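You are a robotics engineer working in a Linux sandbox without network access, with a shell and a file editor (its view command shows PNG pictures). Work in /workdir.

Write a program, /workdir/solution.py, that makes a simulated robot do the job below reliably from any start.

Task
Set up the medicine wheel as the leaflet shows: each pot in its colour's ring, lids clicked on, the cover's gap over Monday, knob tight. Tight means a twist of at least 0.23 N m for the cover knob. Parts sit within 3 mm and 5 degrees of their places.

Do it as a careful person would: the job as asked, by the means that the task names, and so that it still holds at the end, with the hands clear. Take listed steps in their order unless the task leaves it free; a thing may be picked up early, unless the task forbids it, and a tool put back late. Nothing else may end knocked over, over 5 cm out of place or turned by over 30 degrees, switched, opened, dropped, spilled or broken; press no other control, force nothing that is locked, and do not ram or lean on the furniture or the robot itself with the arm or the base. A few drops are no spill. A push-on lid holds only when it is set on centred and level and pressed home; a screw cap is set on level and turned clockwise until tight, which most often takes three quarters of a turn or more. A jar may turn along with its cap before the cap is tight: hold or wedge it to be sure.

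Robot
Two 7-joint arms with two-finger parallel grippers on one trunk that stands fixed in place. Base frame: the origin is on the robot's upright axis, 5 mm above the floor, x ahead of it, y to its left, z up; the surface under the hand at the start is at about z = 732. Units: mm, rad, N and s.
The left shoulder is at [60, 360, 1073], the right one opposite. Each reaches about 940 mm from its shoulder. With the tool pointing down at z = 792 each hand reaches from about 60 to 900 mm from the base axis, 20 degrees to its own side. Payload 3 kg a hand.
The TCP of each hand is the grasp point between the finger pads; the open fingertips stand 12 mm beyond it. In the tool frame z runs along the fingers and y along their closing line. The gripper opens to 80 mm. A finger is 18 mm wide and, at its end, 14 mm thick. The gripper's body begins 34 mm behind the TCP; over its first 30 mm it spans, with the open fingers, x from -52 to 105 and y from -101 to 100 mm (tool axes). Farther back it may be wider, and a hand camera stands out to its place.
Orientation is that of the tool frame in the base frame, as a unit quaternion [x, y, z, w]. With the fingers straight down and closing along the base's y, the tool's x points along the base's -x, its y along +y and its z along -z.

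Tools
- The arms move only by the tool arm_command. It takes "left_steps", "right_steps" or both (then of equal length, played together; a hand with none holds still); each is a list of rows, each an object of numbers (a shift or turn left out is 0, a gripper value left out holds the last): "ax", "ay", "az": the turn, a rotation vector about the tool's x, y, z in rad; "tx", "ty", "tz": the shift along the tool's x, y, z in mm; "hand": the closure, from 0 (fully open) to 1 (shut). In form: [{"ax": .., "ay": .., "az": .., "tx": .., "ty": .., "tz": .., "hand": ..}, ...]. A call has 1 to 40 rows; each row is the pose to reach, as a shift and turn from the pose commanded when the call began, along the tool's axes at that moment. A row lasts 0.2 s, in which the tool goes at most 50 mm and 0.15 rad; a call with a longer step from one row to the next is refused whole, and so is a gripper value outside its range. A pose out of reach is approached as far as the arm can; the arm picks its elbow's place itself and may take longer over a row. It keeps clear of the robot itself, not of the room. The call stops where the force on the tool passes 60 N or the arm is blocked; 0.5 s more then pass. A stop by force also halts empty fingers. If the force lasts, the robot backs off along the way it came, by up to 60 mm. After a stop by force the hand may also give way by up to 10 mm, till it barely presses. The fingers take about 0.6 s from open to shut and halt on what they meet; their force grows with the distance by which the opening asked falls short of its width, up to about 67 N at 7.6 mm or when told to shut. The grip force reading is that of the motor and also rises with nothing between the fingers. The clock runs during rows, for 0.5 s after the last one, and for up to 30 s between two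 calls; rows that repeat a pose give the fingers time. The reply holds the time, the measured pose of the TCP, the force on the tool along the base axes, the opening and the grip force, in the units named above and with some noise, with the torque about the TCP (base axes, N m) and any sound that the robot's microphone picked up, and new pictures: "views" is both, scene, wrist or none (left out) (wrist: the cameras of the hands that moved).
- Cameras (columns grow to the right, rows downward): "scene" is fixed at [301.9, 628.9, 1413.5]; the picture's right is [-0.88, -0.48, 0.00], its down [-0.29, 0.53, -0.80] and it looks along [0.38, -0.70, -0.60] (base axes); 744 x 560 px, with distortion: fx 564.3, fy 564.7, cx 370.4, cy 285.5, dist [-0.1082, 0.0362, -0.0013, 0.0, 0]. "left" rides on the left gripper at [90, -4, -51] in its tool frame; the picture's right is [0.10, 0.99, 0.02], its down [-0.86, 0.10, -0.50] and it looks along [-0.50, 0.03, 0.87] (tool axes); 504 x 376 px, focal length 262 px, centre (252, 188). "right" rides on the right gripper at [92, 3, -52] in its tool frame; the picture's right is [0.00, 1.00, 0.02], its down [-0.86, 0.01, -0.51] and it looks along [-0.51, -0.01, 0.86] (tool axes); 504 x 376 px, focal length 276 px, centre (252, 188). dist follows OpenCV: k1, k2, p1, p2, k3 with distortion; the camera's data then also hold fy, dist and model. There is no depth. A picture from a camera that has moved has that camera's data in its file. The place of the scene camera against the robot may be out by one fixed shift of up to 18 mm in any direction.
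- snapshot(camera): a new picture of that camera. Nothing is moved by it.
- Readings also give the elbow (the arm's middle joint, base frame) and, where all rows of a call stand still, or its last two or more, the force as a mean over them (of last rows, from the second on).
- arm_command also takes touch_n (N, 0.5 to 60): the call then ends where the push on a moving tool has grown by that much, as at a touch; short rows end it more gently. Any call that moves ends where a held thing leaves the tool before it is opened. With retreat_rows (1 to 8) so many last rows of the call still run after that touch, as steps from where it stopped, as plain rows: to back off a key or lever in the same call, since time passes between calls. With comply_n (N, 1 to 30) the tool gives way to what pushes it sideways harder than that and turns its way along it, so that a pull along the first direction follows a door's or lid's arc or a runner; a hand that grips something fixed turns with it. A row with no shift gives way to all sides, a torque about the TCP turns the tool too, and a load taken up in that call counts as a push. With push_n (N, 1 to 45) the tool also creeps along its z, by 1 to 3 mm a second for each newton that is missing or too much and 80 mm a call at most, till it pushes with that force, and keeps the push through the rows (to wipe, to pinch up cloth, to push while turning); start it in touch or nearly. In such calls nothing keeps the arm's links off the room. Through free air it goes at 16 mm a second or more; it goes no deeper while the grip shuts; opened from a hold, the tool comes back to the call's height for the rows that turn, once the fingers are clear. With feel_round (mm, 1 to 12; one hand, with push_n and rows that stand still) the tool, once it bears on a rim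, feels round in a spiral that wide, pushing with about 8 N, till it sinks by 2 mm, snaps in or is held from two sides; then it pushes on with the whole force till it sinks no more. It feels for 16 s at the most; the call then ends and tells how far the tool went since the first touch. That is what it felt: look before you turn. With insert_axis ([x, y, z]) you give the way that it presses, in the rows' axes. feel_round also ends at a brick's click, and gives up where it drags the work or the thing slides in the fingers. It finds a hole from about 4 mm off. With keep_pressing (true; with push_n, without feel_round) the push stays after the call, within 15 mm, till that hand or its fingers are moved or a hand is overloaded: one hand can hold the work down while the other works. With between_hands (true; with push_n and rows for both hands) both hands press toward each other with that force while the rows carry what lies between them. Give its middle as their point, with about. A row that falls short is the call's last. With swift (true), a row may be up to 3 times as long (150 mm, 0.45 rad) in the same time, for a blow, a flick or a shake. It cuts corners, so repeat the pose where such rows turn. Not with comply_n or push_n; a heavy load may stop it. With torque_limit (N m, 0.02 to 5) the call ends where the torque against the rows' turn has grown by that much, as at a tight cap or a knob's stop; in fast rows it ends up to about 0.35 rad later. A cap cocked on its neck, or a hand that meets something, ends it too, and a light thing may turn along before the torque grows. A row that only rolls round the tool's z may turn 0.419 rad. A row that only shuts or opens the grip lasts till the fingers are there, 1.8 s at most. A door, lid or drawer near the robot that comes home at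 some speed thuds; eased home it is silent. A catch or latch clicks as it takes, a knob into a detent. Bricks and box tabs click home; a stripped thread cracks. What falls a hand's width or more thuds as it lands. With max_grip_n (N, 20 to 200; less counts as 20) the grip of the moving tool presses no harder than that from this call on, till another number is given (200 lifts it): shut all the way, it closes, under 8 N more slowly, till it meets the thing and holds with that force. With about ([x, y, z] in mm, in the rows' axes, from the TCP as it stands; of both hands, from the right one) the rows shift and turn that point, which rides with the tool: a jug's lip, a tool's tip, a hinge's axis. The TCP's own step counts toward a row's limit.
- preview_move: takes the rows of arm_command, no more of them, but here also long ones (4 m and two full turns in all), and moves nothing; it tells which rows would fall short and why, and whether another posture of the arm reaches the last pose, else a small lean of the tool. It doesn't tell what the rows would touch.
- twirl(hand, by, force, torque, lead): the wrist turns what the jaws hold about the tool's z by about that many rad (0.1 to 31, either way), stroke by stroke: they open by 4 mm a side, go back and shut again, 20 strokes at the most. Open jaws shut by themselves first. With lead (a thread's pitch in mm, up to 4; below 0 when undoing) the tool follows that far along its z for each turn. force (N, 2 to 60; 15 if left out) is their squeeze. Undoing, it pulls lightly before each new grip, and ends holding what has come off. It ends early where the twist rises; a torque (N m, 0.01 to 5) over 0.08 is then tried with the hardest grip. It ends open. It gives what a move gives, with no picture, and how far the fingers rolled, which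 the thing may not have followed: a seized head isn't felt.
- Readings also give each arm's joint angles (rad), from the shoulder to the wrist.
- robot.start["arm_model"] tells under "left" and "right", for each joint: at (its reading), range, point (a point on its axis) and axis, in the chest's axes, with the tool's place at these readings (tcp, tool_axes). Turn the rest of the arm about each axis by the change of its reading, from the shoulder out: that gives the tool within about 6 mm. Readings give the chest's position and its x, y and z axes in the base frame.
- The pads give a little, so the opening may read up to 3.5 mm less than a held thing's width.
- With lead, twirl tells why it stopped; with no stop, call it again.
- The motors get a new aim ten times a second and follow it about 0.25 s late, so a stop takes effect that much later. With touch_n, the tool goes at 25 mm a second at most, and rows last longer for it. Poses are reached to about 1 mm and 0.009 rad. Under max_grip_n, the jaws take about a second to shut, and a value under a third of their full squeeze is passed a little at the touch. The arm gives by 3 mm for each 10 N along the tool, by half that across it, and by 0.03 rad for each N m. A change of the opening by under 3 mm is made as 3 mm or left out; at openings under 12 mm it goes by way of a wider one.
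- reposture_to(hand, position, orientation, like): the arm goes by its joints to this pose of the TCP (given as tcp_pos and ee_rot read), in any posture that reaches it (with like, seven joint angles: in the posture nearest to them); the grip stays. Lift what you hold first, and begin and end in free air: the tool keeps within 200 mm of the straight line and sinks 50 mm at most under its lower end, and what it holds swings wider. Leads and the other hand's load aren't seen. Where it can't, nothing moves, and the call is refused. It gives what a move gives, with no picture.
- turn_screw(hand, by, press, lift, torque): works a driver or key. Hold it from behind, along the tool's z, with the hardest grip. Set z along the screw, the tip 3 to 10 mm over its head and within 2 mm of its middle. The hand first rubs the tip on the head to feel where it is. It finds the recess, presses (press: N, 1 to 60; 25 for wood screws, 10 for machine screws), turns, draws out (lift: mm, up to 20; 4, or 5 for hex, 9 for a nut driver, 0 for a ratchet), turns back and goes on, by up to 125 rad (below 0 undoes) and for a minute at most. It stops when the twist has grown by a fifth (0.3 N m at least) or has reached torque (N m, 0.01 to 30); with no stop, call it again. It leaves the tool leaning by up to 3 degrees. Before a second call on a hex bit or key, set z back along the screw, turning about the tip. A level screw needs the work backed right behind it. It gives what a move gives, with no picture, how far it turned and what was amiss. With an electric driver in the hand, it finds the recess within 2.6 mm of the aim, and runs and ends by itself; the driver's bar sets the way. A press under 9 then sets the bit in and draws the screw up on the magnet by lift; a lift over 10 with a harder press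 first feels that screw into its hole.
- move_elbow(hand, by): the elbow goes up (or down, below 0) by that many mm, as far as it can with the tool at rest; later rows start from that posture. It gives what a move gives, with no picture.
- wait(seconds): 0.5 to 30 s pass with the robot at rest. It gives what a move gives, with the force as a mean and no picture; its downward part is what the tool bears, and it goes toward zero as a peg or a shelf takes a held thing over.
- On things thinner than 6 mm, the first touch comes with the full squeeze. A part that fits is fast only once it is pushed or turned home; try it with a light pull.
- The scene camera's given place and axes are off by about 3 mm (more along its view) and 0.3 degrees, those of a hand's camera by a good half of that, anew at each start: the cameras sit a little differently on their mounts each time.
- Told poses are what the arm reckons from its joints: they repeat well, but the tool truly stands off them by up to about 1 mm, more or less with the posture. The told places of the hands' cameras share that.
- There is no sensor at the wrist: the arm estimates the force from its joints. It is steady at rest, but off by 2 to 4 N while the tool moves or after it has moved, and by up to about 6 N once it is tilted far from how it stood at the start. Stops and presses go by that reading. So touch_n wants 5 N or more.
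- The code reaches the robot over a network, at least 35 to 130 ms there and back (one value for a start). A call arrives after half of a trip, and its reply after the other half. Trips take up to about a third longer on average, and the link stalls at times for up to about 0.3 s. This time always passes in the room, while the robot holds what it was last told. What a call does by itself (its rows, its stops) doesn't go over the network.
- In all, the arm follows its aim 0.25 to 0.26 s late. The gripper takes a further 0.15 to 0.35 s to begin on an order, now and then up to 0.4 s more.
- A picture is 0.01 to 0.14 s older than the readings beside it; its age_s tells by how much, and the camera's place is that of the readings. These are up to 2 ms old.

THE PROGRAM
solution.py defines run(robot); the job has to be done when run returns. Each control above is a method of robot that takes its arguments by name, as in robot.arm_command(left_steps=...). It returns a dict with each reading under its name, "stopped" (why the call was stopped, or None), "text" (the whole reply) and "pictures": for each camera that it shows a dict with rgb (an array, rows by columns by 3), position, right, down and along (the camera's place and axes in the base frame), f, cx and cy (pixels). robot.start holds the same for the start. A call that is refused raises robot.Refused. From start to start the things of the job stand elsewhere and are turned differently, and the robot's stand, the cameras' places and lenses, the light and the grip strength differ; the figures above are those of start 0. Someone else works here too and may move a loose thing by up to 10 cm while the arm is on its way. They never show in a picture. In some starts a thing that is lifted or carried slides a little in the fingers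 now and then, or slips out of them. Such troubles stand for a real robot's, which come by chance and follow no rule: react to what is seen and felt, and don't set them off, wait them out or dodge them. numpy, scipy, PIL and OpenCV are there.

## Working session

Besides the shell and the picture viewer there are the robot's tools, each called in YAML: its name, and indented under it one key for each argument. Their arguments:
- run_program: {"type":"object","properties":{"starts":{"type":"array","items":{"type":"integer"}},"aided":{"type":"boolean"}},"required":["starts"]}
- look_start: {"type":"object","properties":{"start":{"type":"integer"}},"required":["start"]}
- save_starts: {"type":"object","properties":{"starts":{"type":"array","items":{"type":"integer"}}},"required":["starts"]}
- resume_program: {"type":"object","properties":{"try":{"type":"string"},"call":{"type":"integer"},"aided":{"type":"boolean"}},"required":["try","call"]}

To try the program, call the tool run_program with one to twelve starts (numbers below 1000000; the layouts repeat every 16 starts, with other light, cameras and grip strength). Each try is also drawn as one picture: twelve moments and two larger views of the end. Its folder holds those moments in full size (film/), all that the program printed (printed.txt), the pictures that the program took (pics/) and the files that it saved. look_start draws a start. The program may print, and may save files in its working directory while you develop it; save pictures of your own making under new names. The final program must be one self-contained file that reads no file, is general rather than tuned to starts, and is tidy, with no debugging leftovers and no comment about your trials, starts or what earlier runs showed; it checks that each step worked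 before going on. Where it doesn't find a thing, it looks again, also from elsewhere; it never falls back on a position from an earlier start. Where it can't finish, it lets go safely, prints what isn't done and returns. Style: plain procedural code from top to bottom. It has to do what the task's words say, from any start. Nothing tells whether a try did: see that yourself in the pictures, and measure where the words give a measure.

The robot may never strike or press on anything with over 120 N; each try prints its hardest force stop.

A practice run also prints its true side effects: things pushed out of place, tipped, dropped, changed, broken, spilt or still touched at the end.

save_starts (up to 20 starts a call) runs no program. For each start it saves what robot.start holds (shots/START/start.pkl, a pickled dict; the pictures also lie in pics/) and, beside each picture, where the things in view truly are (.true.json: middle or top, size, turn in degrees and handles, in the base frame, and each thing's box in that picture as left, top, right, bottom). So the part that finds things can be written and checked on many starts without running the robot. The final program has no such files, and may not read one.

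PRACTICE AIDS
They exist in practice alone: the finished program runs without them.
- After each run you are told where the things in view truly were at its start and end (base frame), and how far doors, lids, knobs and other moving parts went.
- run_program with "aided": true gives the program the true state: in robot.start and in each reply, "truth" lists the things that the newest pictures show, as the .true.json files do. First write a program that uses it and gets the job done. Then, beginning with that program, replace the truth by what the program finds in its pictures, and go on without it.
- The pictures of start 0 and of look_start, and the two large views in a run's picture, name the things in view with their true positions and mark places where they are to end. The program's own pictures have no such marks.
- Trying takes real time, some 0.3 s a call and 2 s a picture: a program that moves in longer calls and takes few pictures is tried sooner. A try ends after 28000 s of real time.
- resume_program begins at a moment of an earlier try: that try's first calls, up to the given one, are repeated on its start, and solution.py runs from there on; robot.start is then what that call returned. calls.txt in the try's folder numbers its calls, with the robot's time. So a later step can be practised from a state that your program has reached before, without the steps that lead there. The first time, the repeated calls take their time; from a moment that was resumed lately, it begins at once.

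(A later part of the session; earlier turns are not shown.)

```bash
cd /workdir; ls runs/002_start13 runs/002_start13/pics | tr '\n' ' '; cut -c1-420 runs/002_start13/printed.txt | grep -v '^go' | head -90; grep -o '{"name": "cover knob[^}]*}' runs/002_start13/printed.txt | head -1
cat > dev/mont.py <<'E'
import sys,pickle,numpy as np
from PIL import Image, ImageDraw
def load(f):
    return Image.fromarray(pickle.load(open(f,'rb'))['rgb']) if f.endswith('pkl') else Image.open(f).convert('RGB')
def mont(fs,out,cols=3,sc=1.0):
    ims=[load(f) if isinstance(f,str) else Image.fromarray(f) for f in fs]
    w,h=int(max(i.width for i in ims)*sc),int(max(i.height for i in ims)*sc)
    W=Image.new('RGB',(w*cols,h*((len(ims)+cols-1)//cols)))
    for k,i in enumerate(ims):
        i=i.resize((int(i.width*sc),int(i.height*sc)),Image.LANCZOS)
        if isinstance(fs[k],str): ImageDraw.Draw(i).text((3,3),fs[k].split('/')[-1],fill=(255,255,0))
        W.paste(i,((k%cols)*w,(k//cols)*h))
    W.save(out)
if __name__=='__main__':
    mont(sys.argv[3:],'/workdir/v/m.png',int(sys.argv[1]),float(sys.argv[2]))
E
cd runs/002_start13; python3 ../../dev/mont.py 3 1.25 L{0,1,2,3,4,5,6,7,8,9,10,11}.pkl; cp ../../v/m.png ../../v/m1.png;  python3 ../../dev/mont.py 3 1.25 R{0,1,2,3,4,5,6,7,9}.pkl
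```

```text
runs/002_start13: L0.pkl L1.pkl L10.pkl L11.pkl L2.pkl L3.pkl L4.pkl L5.pkl L6.pkl L7.pkl L8.pkl L9.pkl R0.pkl R1.pkl R2.pkl R3.pkl R4.pkl R5.pkl R6.pkl R7.pkl R8.pkl R9.pkl calls.txt film film.png pics printed.txt solution.py  runs/002_start13/pics: 000_left.json 000_left.png 000_right.json 000_right.png 000_scene.json 000_scene.png 004_left.json 004_left.png 006_left.json 006_left.png 008_left.json 008_left.png 011_left.json 011_left.png 013_left.json 013_left.png 016_left.json 016_left.png 018_left.json 018_left.png 020_left.json 020_left.png 023_left.json 023_left.png 025_left.json 025_left.png 027_left.json 027_left.png 029_left.json 029_left.png 033_right.json 033_right.png 035_right.json 035_right.png 037_right.json 037_right.png 040_right.json 040_right.png 042_right.json 042_right.png 044_right.json 044_right.png 047_right.json 047_right.png 049_right.json 049_right.png 051_right.json 051_right.png 053_right.json 053_right.png [{"name": "medicine wheel base", "centre": [596.0, 22.0, 769.0], "size": [209.0, 209.0, 91.0], "yaw": -92.0, "tilt": 0, "foot_top_z": [724.0, 814.0]}, {"name": "red pot", "centre": [741.0, 48.0, 741.0], "size": [34.0, 34.0, 34.0], "yaw": 124.0, "tilt": 0, "foot_top_z": [724.0, 758.0]}, {"name": "orange pot", "centre": [523.0, 227.0, 741.0], "size": [34.0, 34.0, 34.0], "yaw": -78.0, "tilt": 0, "foot_top_z": [724.0, 75
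time_s: 2.0
left_tcp_pos: [520.3, 385.5, 1028.0]
left_ee_rot: [0.0, 1.0, 0.0, 0.0]
left_wrist_force: [0.3, 0.1, 0.0]
left_ft_torque: [-0.1, 0.05, -0.08]
left_finger_gap: 80.0
left_finger_force: 0.1
left_joint angles: [-0.042, -0.206, -0.012, 2.419, -0.003, 0.929, -0.052]
left_elbow: [75.9, 361.8, 1398.7]
right_tcp_pos: [399.1, -330.2, 1021.1]
right_ee_rot: [-0.001, 1.0, 0.001, 0.001]
right_wrist_force: [0.7, 0.8, -1.5]
right_ft_torque: [0.01, -0.14, -0.16]
right_finger_gap: 80.0
right_finger_force: 0.1
right_joint angles: [0.284, -0.609, -0.201, 2.779, -0.138, 0.965, 0.195]
right_elbow: [-46.1, -408.1, 1378.0]
right joints allow a turn about the tool's z of: [2.793, -4.538]
chest position: [0.0, 0.2, 1073.0]
chest axes: [[1.0, 0.0, 0.0], [0.0, 1.0, -0.0001], [0.0, 0.0001, 1.0]] ['stopped', 'text', 'time_s', 'left_tcp_pos', 'left_ee_rot', 'left_wrist_force', 'left_ft_torque', 'left_finger_gap', 'left_finger_force', 'left_joint angles', 'left_elbow', 'right_tcp_pos', 'right_ee_rot', 'right_wrist_force', 'right_ft_torque', 'right_finger_gap', 'right_finger_force', 'right_joint angles', 'right_elbow', "right joints allow a t
  err [0.3 1.2 0.4] [0. 0. 0.] [0.319, 0.405, 0.262, 1.869, -0.133, 0.883, 0.648]
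  err [ 0.4 -1.9  0. ] [0. 0. 0.] [0.34, 0.658, 0.215, 1.714, -0.183, 0.791, 0.641]
  err [-1.1  0.5  0.1] [0. 0. 0.] [0.361, 0.592, 0.213, 1.911, -0.195, 0.658, 0.695]
  err [ 1.1 -0.1  0.4] [-0.0042  0.0014  0.0028] [0.133, 0.668, 0.499, 1.82, -0.447, 0.766, -0.705]
  err [-0.7 -0.3  0.5] [-0.002  -0.002  -0.0031] [-0.176, 0.668, 0.806, 2.011, -0.702, 0.763, -2.046]
  err [0.1 0.3 0. ] [ 0.0037 -0.001  -0.0013] [0.262, 0.642, 0.473, 1.831, -0.794, 0.956, -0.885]
  err [ 0.3  0.5 -0.8] [ 0.0044 -0.0034 -0.0001] [0.182, 0.599, 0.358, 2.0, -0.456, 0.251, 0.173]
  err [-0.3  0.1  1. ] [-0.0051 -0.0024  0.0023] [0.166, 0.562, 0.367, 2.133, -0.414, 0.511, 0.145]
  err [-0.3 -0.9 -1.7] [-0.006  0.    -0.002] [0.019, 0.689, 0.192, 1.854, -0.218, 0.62, 0.349]
  err [0.4 1.5 1. ] [ 0.004  0.002 -0.004] [0.052, 0.557, 0.204, 2.098, -0.215, 0.508, 0.417]
  err [ 0.2 -0.6 -0.1] [0.004 0.006 0.006] [0.023, 0.635, 0.234, 1.855, -0.213, 0.681, 0.372]
  err [-0.1 -0.4  0.9] [-0.006  0.     0.   ] [0.017, 0.822, 0.199, 1.592, -0.22, 0.749, 0.318]
taken ['stopped', 'text', 'taken', 'truth', 'pictures']
  err [-0.2  1.  -0.9]
  err [ 0.1 -0.9  0.6]
  err [0.7 0.8 0.9]
  err [ 0.8  0.4 -1.1]
  err [-0.8  0.   0.2]
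  err [ 0.3 -0.9 -0.4]
  err [ 0.5  1.1 -0.5]
  err [ 0.4 -0.1  1.3]
  err [-0.6 -0.6 -0.8]
  err [ 0.  -0.5  0.5]
[{"name": "medicine wheel base", "centre": [596.0, 22.0, 769.0], "size": [209.0, 209.0, 91.0], "yaw": -92.0, "tilt": 0, "foot_top_z": [724.0, 814.0]}, {"name": "red pot", "centre": [741.0, 48.0, 741.0], "size": [34.0, 34.0, 34.0], "yaw": 124.0, "tilt": 0, "foot_top_z": [724.0, 758.0]}, {"name": "orange pot", "centre": [523.0, 227.0, 741.0], "size": [34.0, 34.0, 34.0], "yaw": -78.0, "tilt": 0, "foot_top_z": [724.0, 75
{'stopped': None, 'text': 'right hand would fall short: row 3, 4 (row 3: the arm is stretched; short by 10.0 mm and 0.0 rad; no clear posture reaches the last pose from here)', 'right hand would fall short': 'row 3, 4 (row 3: the arm is stretched; short by 10.0 mm and 0.0 rad; no clear posture reaches the last pose from here)', 'truth': [{'name': 'medicine wheel base', 'centre': [596.0, 22.0, 769.0], 'size': [209.0, 
real 37.356261014938354
```

View /workdir/v/m1.png

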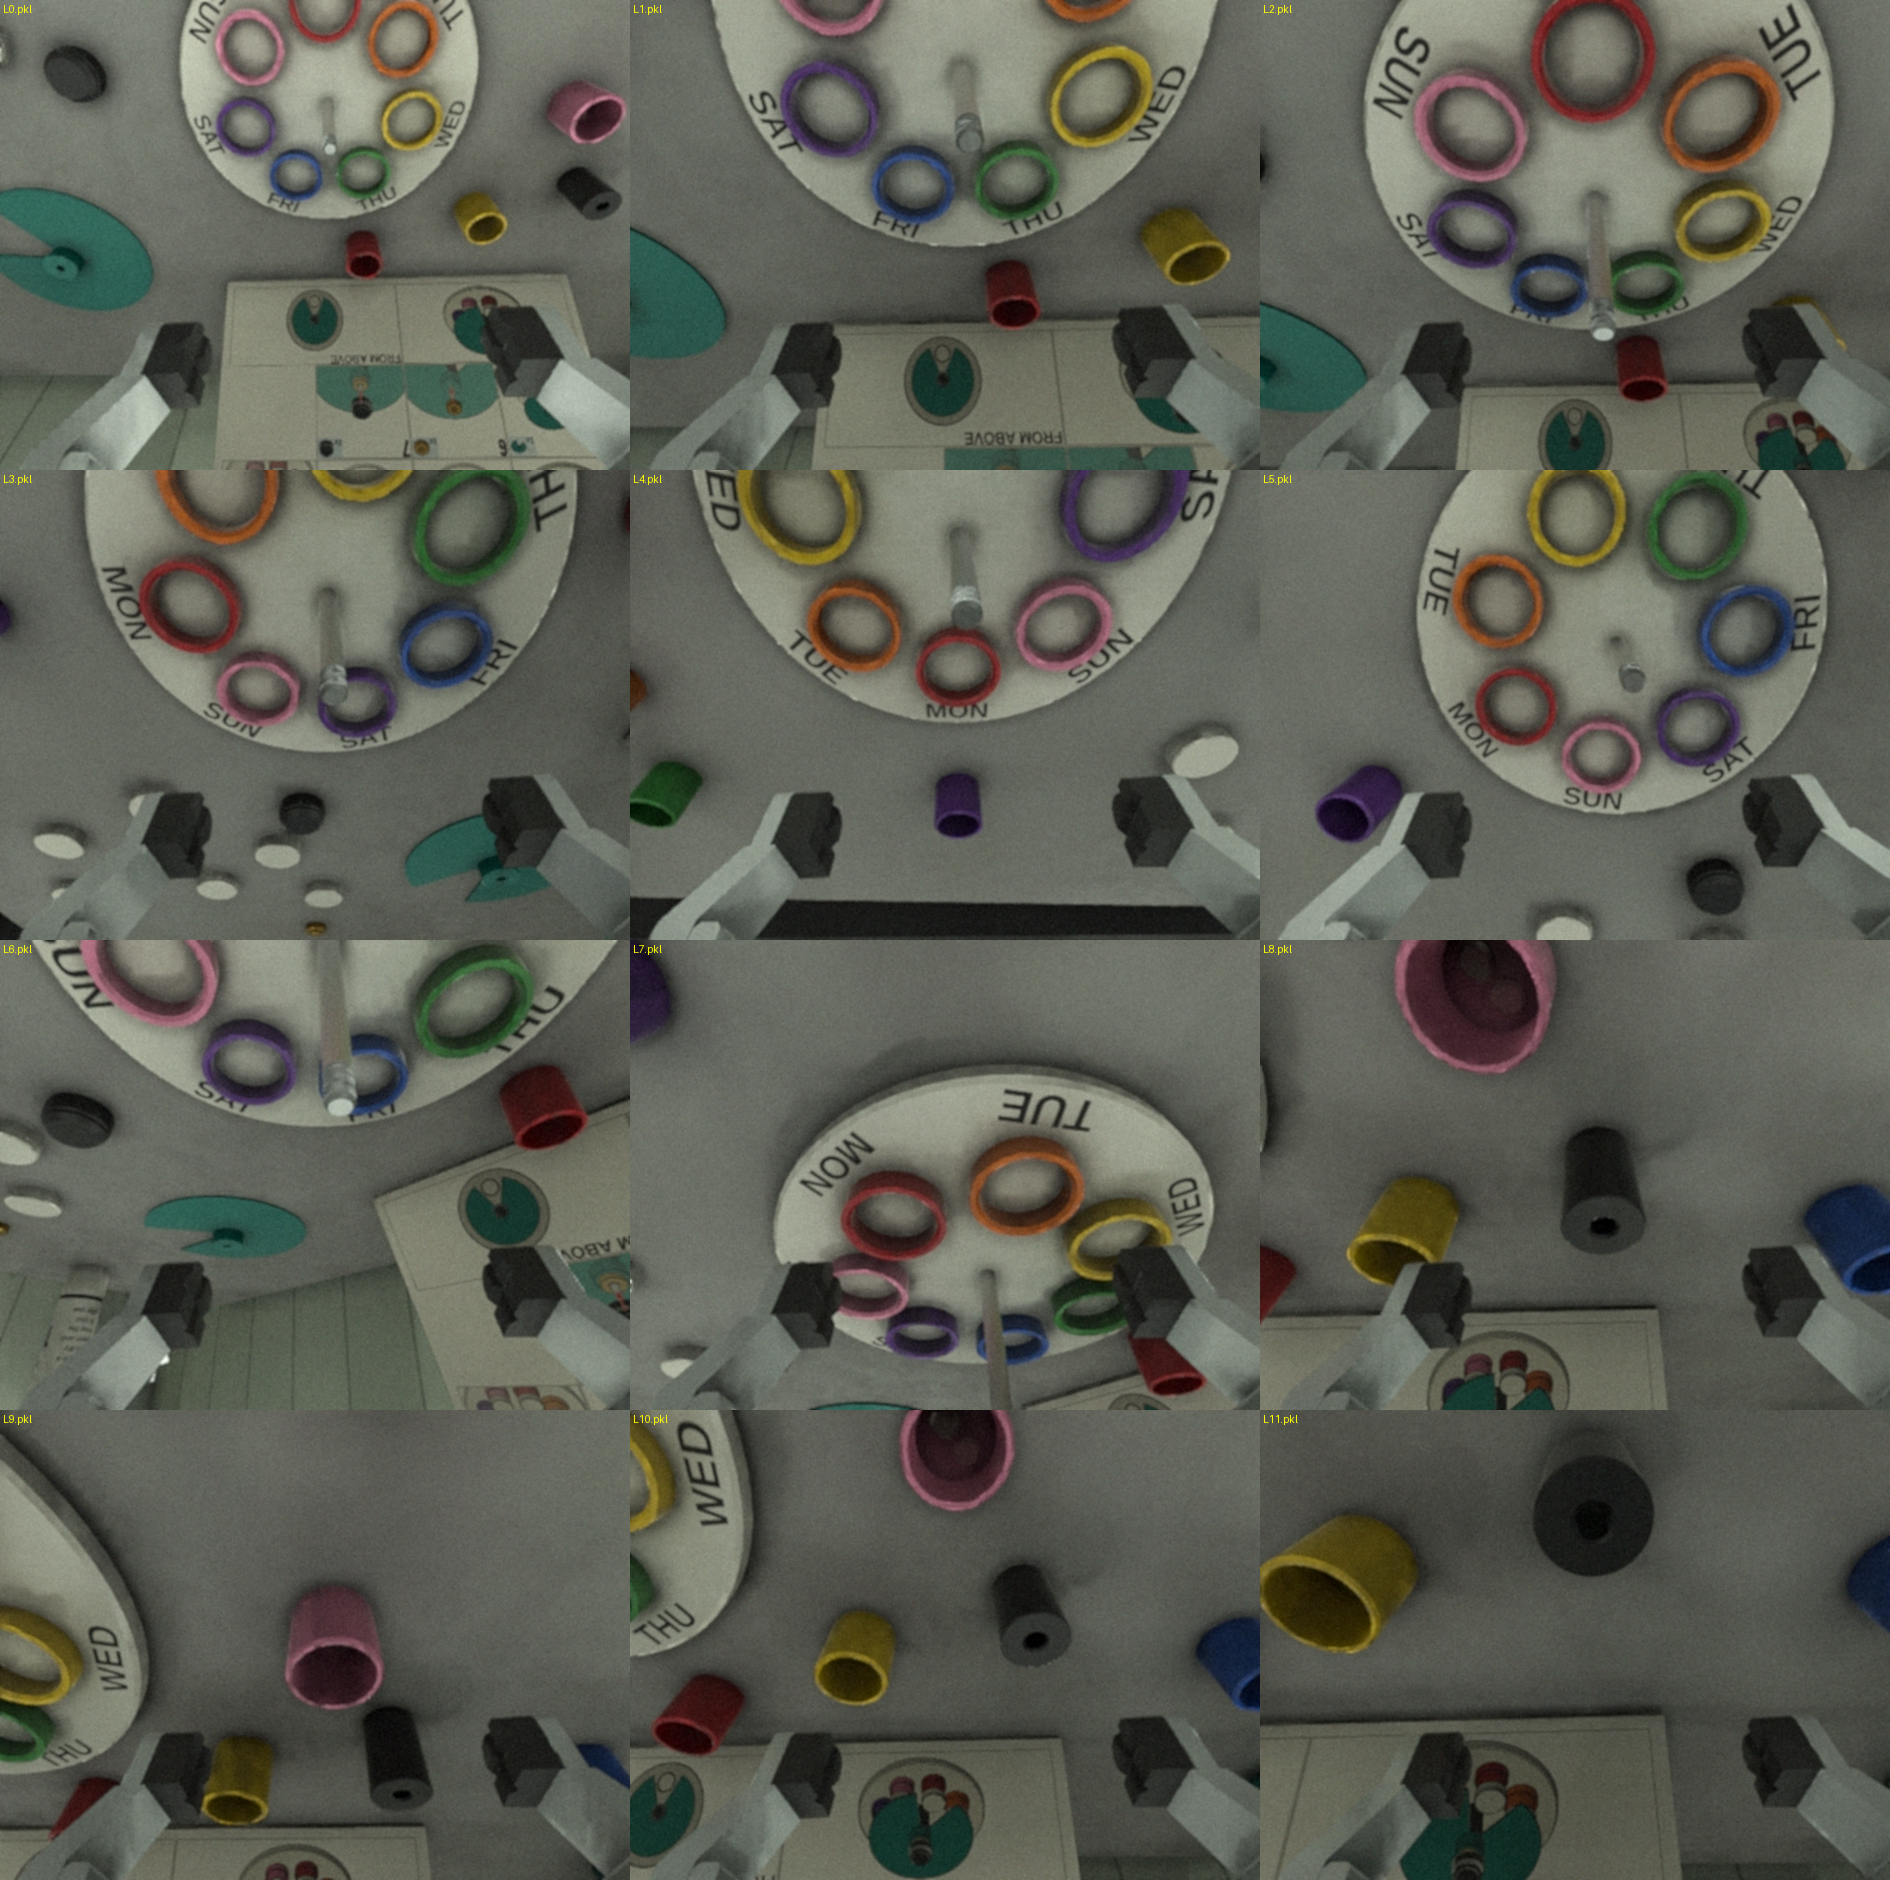

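View /workdir/v/m.png

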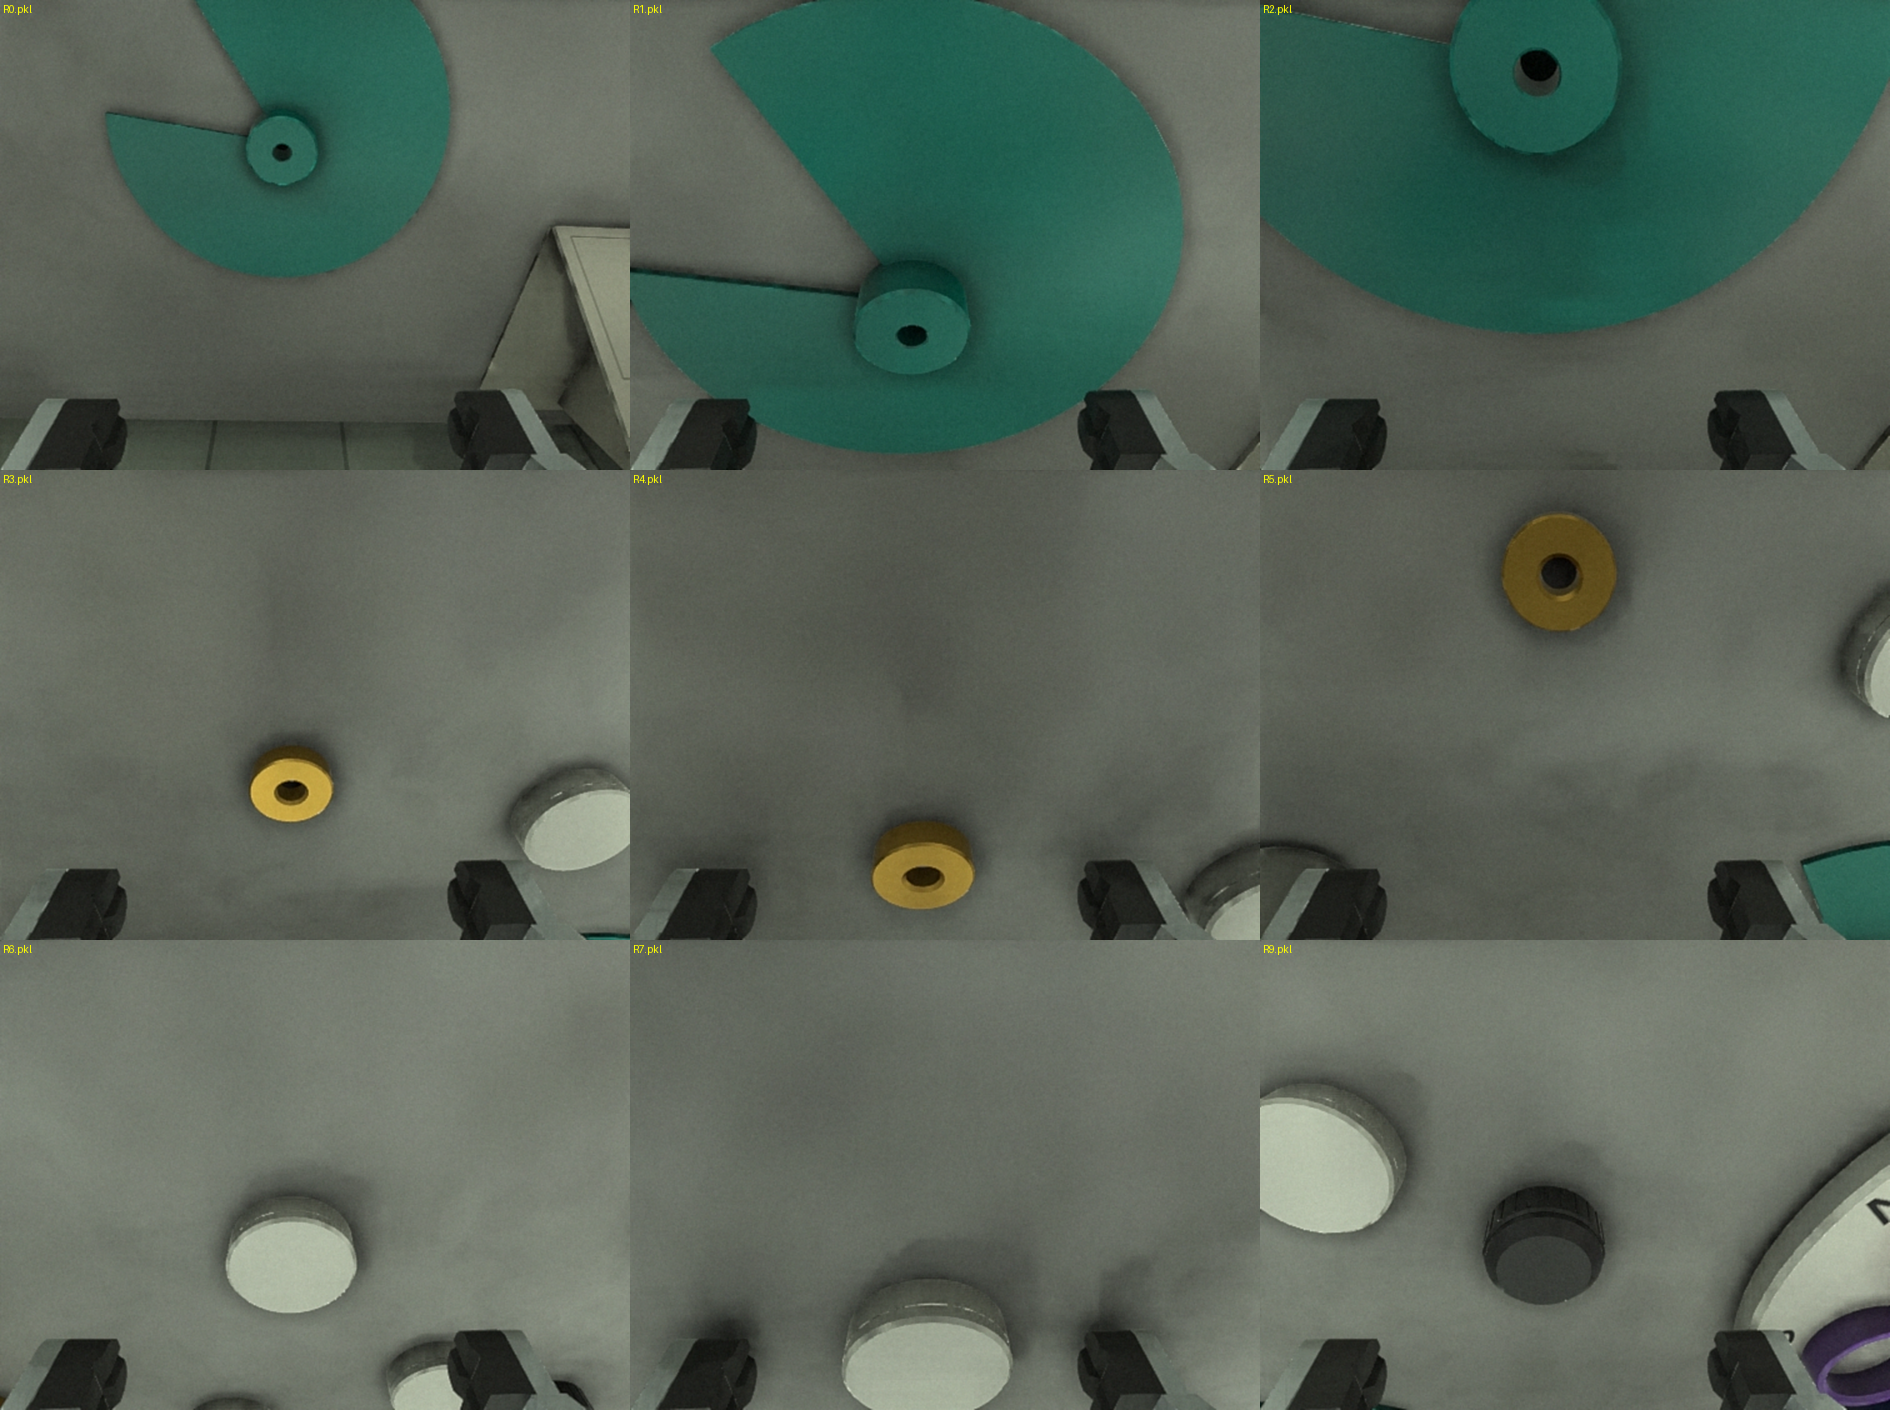

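```bash
cd /workdir; cat > dev/vis0.py <<'E'
import numpy as np, cv2, pickle
from scipy import ndimage as ndi
from scipy.spatial.transform import Rotation as Rot
def loadpic(f):
    p = pickle.load(open(f, 'rb'))
    p['img'] = cv2.GaussianBlur(p['rgb'].astype(np.float32), (0, 0), 0.6)
    A = np.array([p['right'], p['down'], p['along']], float)
    u, _, vt = np.linalg.svd(A); p['A0'] = u @ vt
    return p
def cam(p, c):
    R = p['R']
    return p['position'] + R @ c[:3], p['A0'] @ Rot.from_rotvec(R @ np.array(c[3:6]) * 0.01).as_matrix().T
def proj(p, C, X):
    q = (X - C[0]) @ C[1].T
    return np.stack([q[..., 0] / q[..., 2] * p['f'] + p['cx'] - 0.5, q[..., 1] / q[..., 2] * p['f'] + p['cy'] - 0.5], -1)
def arc(eye, c, r, z, part, n=40):
    d = eye[:2] - c; D = np.hypot(*d); a0 = np.arctan2(d[1], d[0])
    half = np.arccos(min(1, r / max(D, 1e-6)))
    if part == 'all': a = np.linspace(0, 2 * np.pi, n, endpoint=False)
    elif part == 'near': a = a0 + np.linspace(-half, half, n // 2) * .9
    elif part == 'far': a = a0 + np.linspace(half, 2 * np.pi - half, n // 2)
    elif part == 'nearin': a = a0 + np.linspace(-1.2, 1.2, n // 2)
    elif part == 'farin': a = a0 + np.pi + np.linspace(-1., 1., n // 2)
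    X = np.stack([c[0] + r * np.cos(a), c[1] + r * np.sin(a), z + 0 * a], -1)
    return X, np.stack([-np.sin(a), np.cos(a), 0 * a], -1)
def sides(eye, c, r, z0, z1, n=8):
    d = eye[:2] - c; D = np.hypot(*d); a0 = np.arctan2(d[1], d[0])
    half = np.arccos(min(1, r / max(D, 1e-6)))
    a = np.repeat([a0 - half, a0 + half], n); z = np.tile(np.linspace(z0, z1, n + 2)[1:-1], 2)
    return np.stack([c[0] + r * np.cos(a), c[1] + r * np.sin(a), z], -1), np.tile([0, 0, 1.], (2 * n, 1))
def seg(a, b, n=20):
    t = np.linspace(0, 1, n)[:, None]; d = (b - a)
    return a + d * t, np.tile(d / np.linalg.norm(d), (n, 1))
def cat(L): return np.concatenate([l[0] for l in L]), np.concatenate([l[1] for l in L])
def fit(pics, model, P, free, widths=(8, 5, 3, 2, 1.5, 1.5), prior={}):
    P = dict(P); P0 = dict(P)
    cv = lambda P: np.array([P['c%d' % i] for i in range(6)])
    for w in widths:
        Js, rs = [], []
        for p in pics:
            C = cam(p, cv(P)); X, T = model(P, C[0], p)
            u = proj(p, C, X); t = proj(p, C, X + .1 * T) - u; t /= np.linalg.norm(t, axis=1)[:, None] + 1e-12; nrm = t[:, ::-1] * [1, -1]
            s = np.arange(-w - .5, w + .51, .25)
            g = (u[:, None] + nrm[:, None] * s[None, :, None])
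            prof = np.stack([ndi.map_coordinates(p['img'][..., k], [g[..., 1], g[..., 0]], order=1, mode='nearest') for k in range(3)], -1)
            G = np.linalg.norm(ndi.gaussian_filter1d(prof, 2.0, axis=1, order=1, mode='nearest'), axis=2) * 4
            i = np.argmax(G[:, 1:-1] * np.exp(-.5 * (s[1:-1] / w) ** 2), 1) + 1; k = np.arange(len(i))
            a, b, c = G[k, i - 1], G[k, i], G[k, i + 1]
            off = s[i] + .25 * np.clip((a - c) / (2 * (a - 2 * b + c) - 1e-9), -2, 2)
            ok = (b > 3) & (u[:, 0] > w + 2) & (u[:, 0] < 502 - w) & (u[:, 1] > w + 2) & (u[:, 1] < 374 - w) & ((X - C[0]) @ C[1][2] > 10) & ((u[:, 1] < 240) | (abs(u[:, 0] - 252) < 100))
            J = []
            for f in free:
                Q = dict(P); Q[f] += .01; Cq = cam(p, cv(Q))
                J.append(((proj(p, Cq, model(Q, Cq[0], p)[0]) - u) * nrm).sum(1) / .01)
            Js.append(np.array(J).T[ok]); rs.append(off[ok]); p['u'] = u[ok]; p['res'] = off[ok]
        J, r = np.concatenate(Js), np.concatenate(rs)
        L = np.diag([1 / prior.get(f, 100.) ** 2 for f in free]); d0 = np.array([P0[f] - P[f] for f in free])
        d = np.zeros(len(free))
        for _ in range(6):
            W = 1 / (1 + ((r - J @ d) / (w / 4)) ** 2) ** 2
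            d = np.linalg.solve(J.T @ (J * W[:, None]) + L, J.T @ (W * r) + L @ d0)
        for f, x in zip(free, d): P[f] += x
    print('res', [round(float(np.median(abs(p['res']))), 2) for p in pics], {f: round(float(P[f]), 2) for f in free})
    return P
def draw(p, sc=3, crop=True):
    im = cv2.resize(p['rgb'], None, fx=sc, fy=sc, interpolation=cv2.INTER_CUBIC)
    im = (255 * (im / 255.) ** .7).astype(np.uint8)
    for u in p['u']: cv2.circle(im, tuple(((u + .5) * sc - .5).round().astype(int)), 1, (0, 255, 255), -1)
    if crop:
        a = np.maximum(p['u'].min(0) - 10, 0).astype(int) * sc; b = (p['u'].max(0) + 10).astype(int) * sc
        im = im[a[1]:b[1], a[0]:b[0]]
    return im
E
cat > dev/g1.py <<'E'
from vis0 import *
from mont import mont
D='/workdir/runs/002_start13/'
L=[loadpic(D+f'L{i}.pkl') for i in range(12)];R=[loadpic(D+f'R{i}.pkl') for i in range(10)]
C={f'c{i}':0. for i in range(6)}; CS=list(C)
def base(P,e,p):
    c=np.array([P['x'],P['y']]);o=[arc(e,c,P['Rp'],P['zp'],'all',120)]
    for k in range(7):
        a=np.radians(P['a']-k*360/7);q=c+P['Rr']*np.array([np.cos(a),np.sin(a)])
        o+=[arc(e,q,P['ro'],P['zr'],'far'),arc(e,q,P['ri'],P['zr'],'nearin'),arc(e,q,P['ro'],P['zb'],'near'),arc(e,q,P['ri'],P['zb'],'farin')]
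    return cat(o)
P=dict(C,x=596,y=22,a=178,Rp=104.5,zp=732,Rr=60,ro=22,ri=18,zr=742,zb=732)
P=fit(L[:8],base,P,['Rr','zr','zp','x','y','a'],(10,8,6))
P=fit(L[:8],base,P,list(P),(5,4,3,2,2,1.5,1.5))
def post(P,e,p):
    c=np.array([P['px'],P['py']]);return cat([sides(e,c,P['rp'],750,795,20),arc(e,c,P['rt'],P['zt'],'all',20)])
ims=[draw(L[2],2),draw(L[7],2)]
P.update(px=P['x'],py=P['y'],rp=4,rt=3,zt=814.5)
P=fit([L[i] for i in (0,1,2,3,4,5,6)],post,P,['px','py','rp','rt','zt'],(4,3,2,1.5,1.5))
ims+=[draw(L[2],4),draw(L[4],5)]
mont(ims,'/workdir/v/m.png',2)
def cyl(P,e,p):
    c=np.array([P['x'],P['y']]);o=[arc(e,c,P['r'],P['z1'],'all'),arc(e,c,P['r'],P['z0'],'near'),sides(e,c,P['r'],P['z0'],P['z1'])]
    if 'h' in P:o.append(arc(e,c,P['h'],P['z1'],'all'))
    return cat(o)
CL={k:P[k] for k in C}
F=['x','y','r','z0','z1','h']
fit([L[9],L[10],L[8]],cyl,dict(CL,x=616,y=205,r=17,z0=724,z1=758,h=15),F,(4,3,2,1.5,1.5))
fit([L[1],L[10],L[11]],cyl,dict(CL,x=706,y=149,r=17,z0=724,z1=758,h=15),F,(4,3,2,1.5,1.5))
fit([L[8],L[10],L[11]],cyl,dict(CL,x=684,y=231,r=14,z0=724,z1=765,h=4.5),F,(4,3,2,1.5,1.5))
fit([R[3],R[4],R[5]],cyl,dict(C,x=555,y=-397,r=13,z0=724,z1=731.5,h=4.5),F)
def cover(P,e,p):
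    c=np.array([P['x'],P['y']]);o=[cyl(P,e,p),arc(e,c,P['R'],P['z0'],'all',120)]
    for s in (-1,1):
        a=np.radians(P['a']+s*P['g']);u=np.array([np.cos(a),np.sin(a),0]);q=np.array([*c,P['z0']]);o.append(seg(q+20*u,q+80*u))
    return cat(o)
fit(R[:3],cover,dict(C,x=740,y=-252,r=16,z0=727,z1=741,h=4.5,R=84.5,a=-124,g=26),F+['R','a','g'],(15,10,8,5,3,2,1.5,1.5))
def cham(P,e,p):
    c=np.array([P['x'],P['y']]);return cat([arc(e,c,P['h'],P['z1'],'all'),arc(e,c,P['r'],P['z2'],'near'),arc(e,c,P['r'],P['z0'],'near'),sides(e,c,P['r'],P['z0'],P['z2'])])
fit(R[6:8],cham,dict(C,x=466,y=-272,r=19.6,z0=724,z1=735,z2=734,h=18.5),F+['z2'])
fit(R[9:],cham,dict(C,x=565,y=-154,r=17,z0=724,z1=742,z2=738,h=14),['x','y','r','z1','z2','h'])
mont([draw(R[0],1),draw(R[1],1),draw(R[4],5),draw(R[5],4),draw(R[6],4),draw(R[9],4),draw(L[9],4),draw(L[11],4)],'/workdir/v/m1.png',4)
E
cd dev; python3 g1.py; grep -o '{"name": "[a-z ]*knob[^}]*}' -r ../runs/002_start13/printed.txt | head -1; python3 -c "
import pickle
print([t for t in pickle.load(open('/workdir/runs/002_start13/R9.pkl','rb'))['truth'] if 'knob' in t['name']])"
```

```text
res [2.17, 2.25, 2.69, 1.84, 2.02, 1.77, 2.41, 2.74] {'Rr': 61.81, 'zr': 743.71, 'zp': 735.72, 'x': 597.78, 'y': 21.45, 'a': 178.28}
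res [0.85, 1.0, 0.95, 0.75, 0.87, 0.81, 0.83, 0.87] {'c0': -0.25, 'c1': 1.73, 'c2': 0.96, 'c3': 1.42, 'c4': 0.28, 'c5': 0.17, 'x': 597.12, 'y': 22.03, 'a': 178.65, 'Rp': 104.22, 'zp': 735.84, 'Rr': 61.11, 'ro': 21.24, 'ri': 18.29, 'zr': 743.83, 'zb': 732.96}
res [1.25, 0.54, 0.75, 0.94, 0.66, 0.84, 1.25] {'px': 597.95, 'py': 22.33, 'rp': 4.22, 'rt': 3.33, 'zt': 814.49}
res [0.75, 0.77, 0.93] {'x': 616.46, 'y': 205.55, 'r': 16.66, 'z0': 720.63, 'z1': 757.41, 'h': 14.84}
res [0.62, 0.87, 1.0] {'x': 706.19, 'y': 150.44, 'r': 15.77, 'z0': 723.01, 'z1': 757.74, 'h': 14.78}
res [0.92, 1.17, 0.94] {'x': 684.2, 'y': 231.68, 'r': 14.49, 'z0': 726.9, 'z1': 765.01, 'h': 4.6}
res [0.57, 0.46, 0.28] {'x': 555.4, 'y': -395.16, 'r': 12.84, 'z0': 726.45, 'z1': 732.49, 'h': 4.25}
res [0.29, 0.39, 0.36] {'x': 737.45, 'y': -253.43, 'r': 16.67, 'z0': 727.72, 'z1': 741.83, 'h': 4.47, 'R': 84.26, 'a': -123.72, 'g': 25.28}
res [0.78, 0.9] {'x': 469.43, 'y': -270.91, 'r': 20.81, 'z0': 722.7, 'z1': 733.33, 'h': 18.75, 'z2': 732.59}
res [0.14] {'x': 567.23, 'y': -151.23, 'r': 18.48, 'z1': 741.6, 'z2': 737.01, 'h': 13.7}
[]
```

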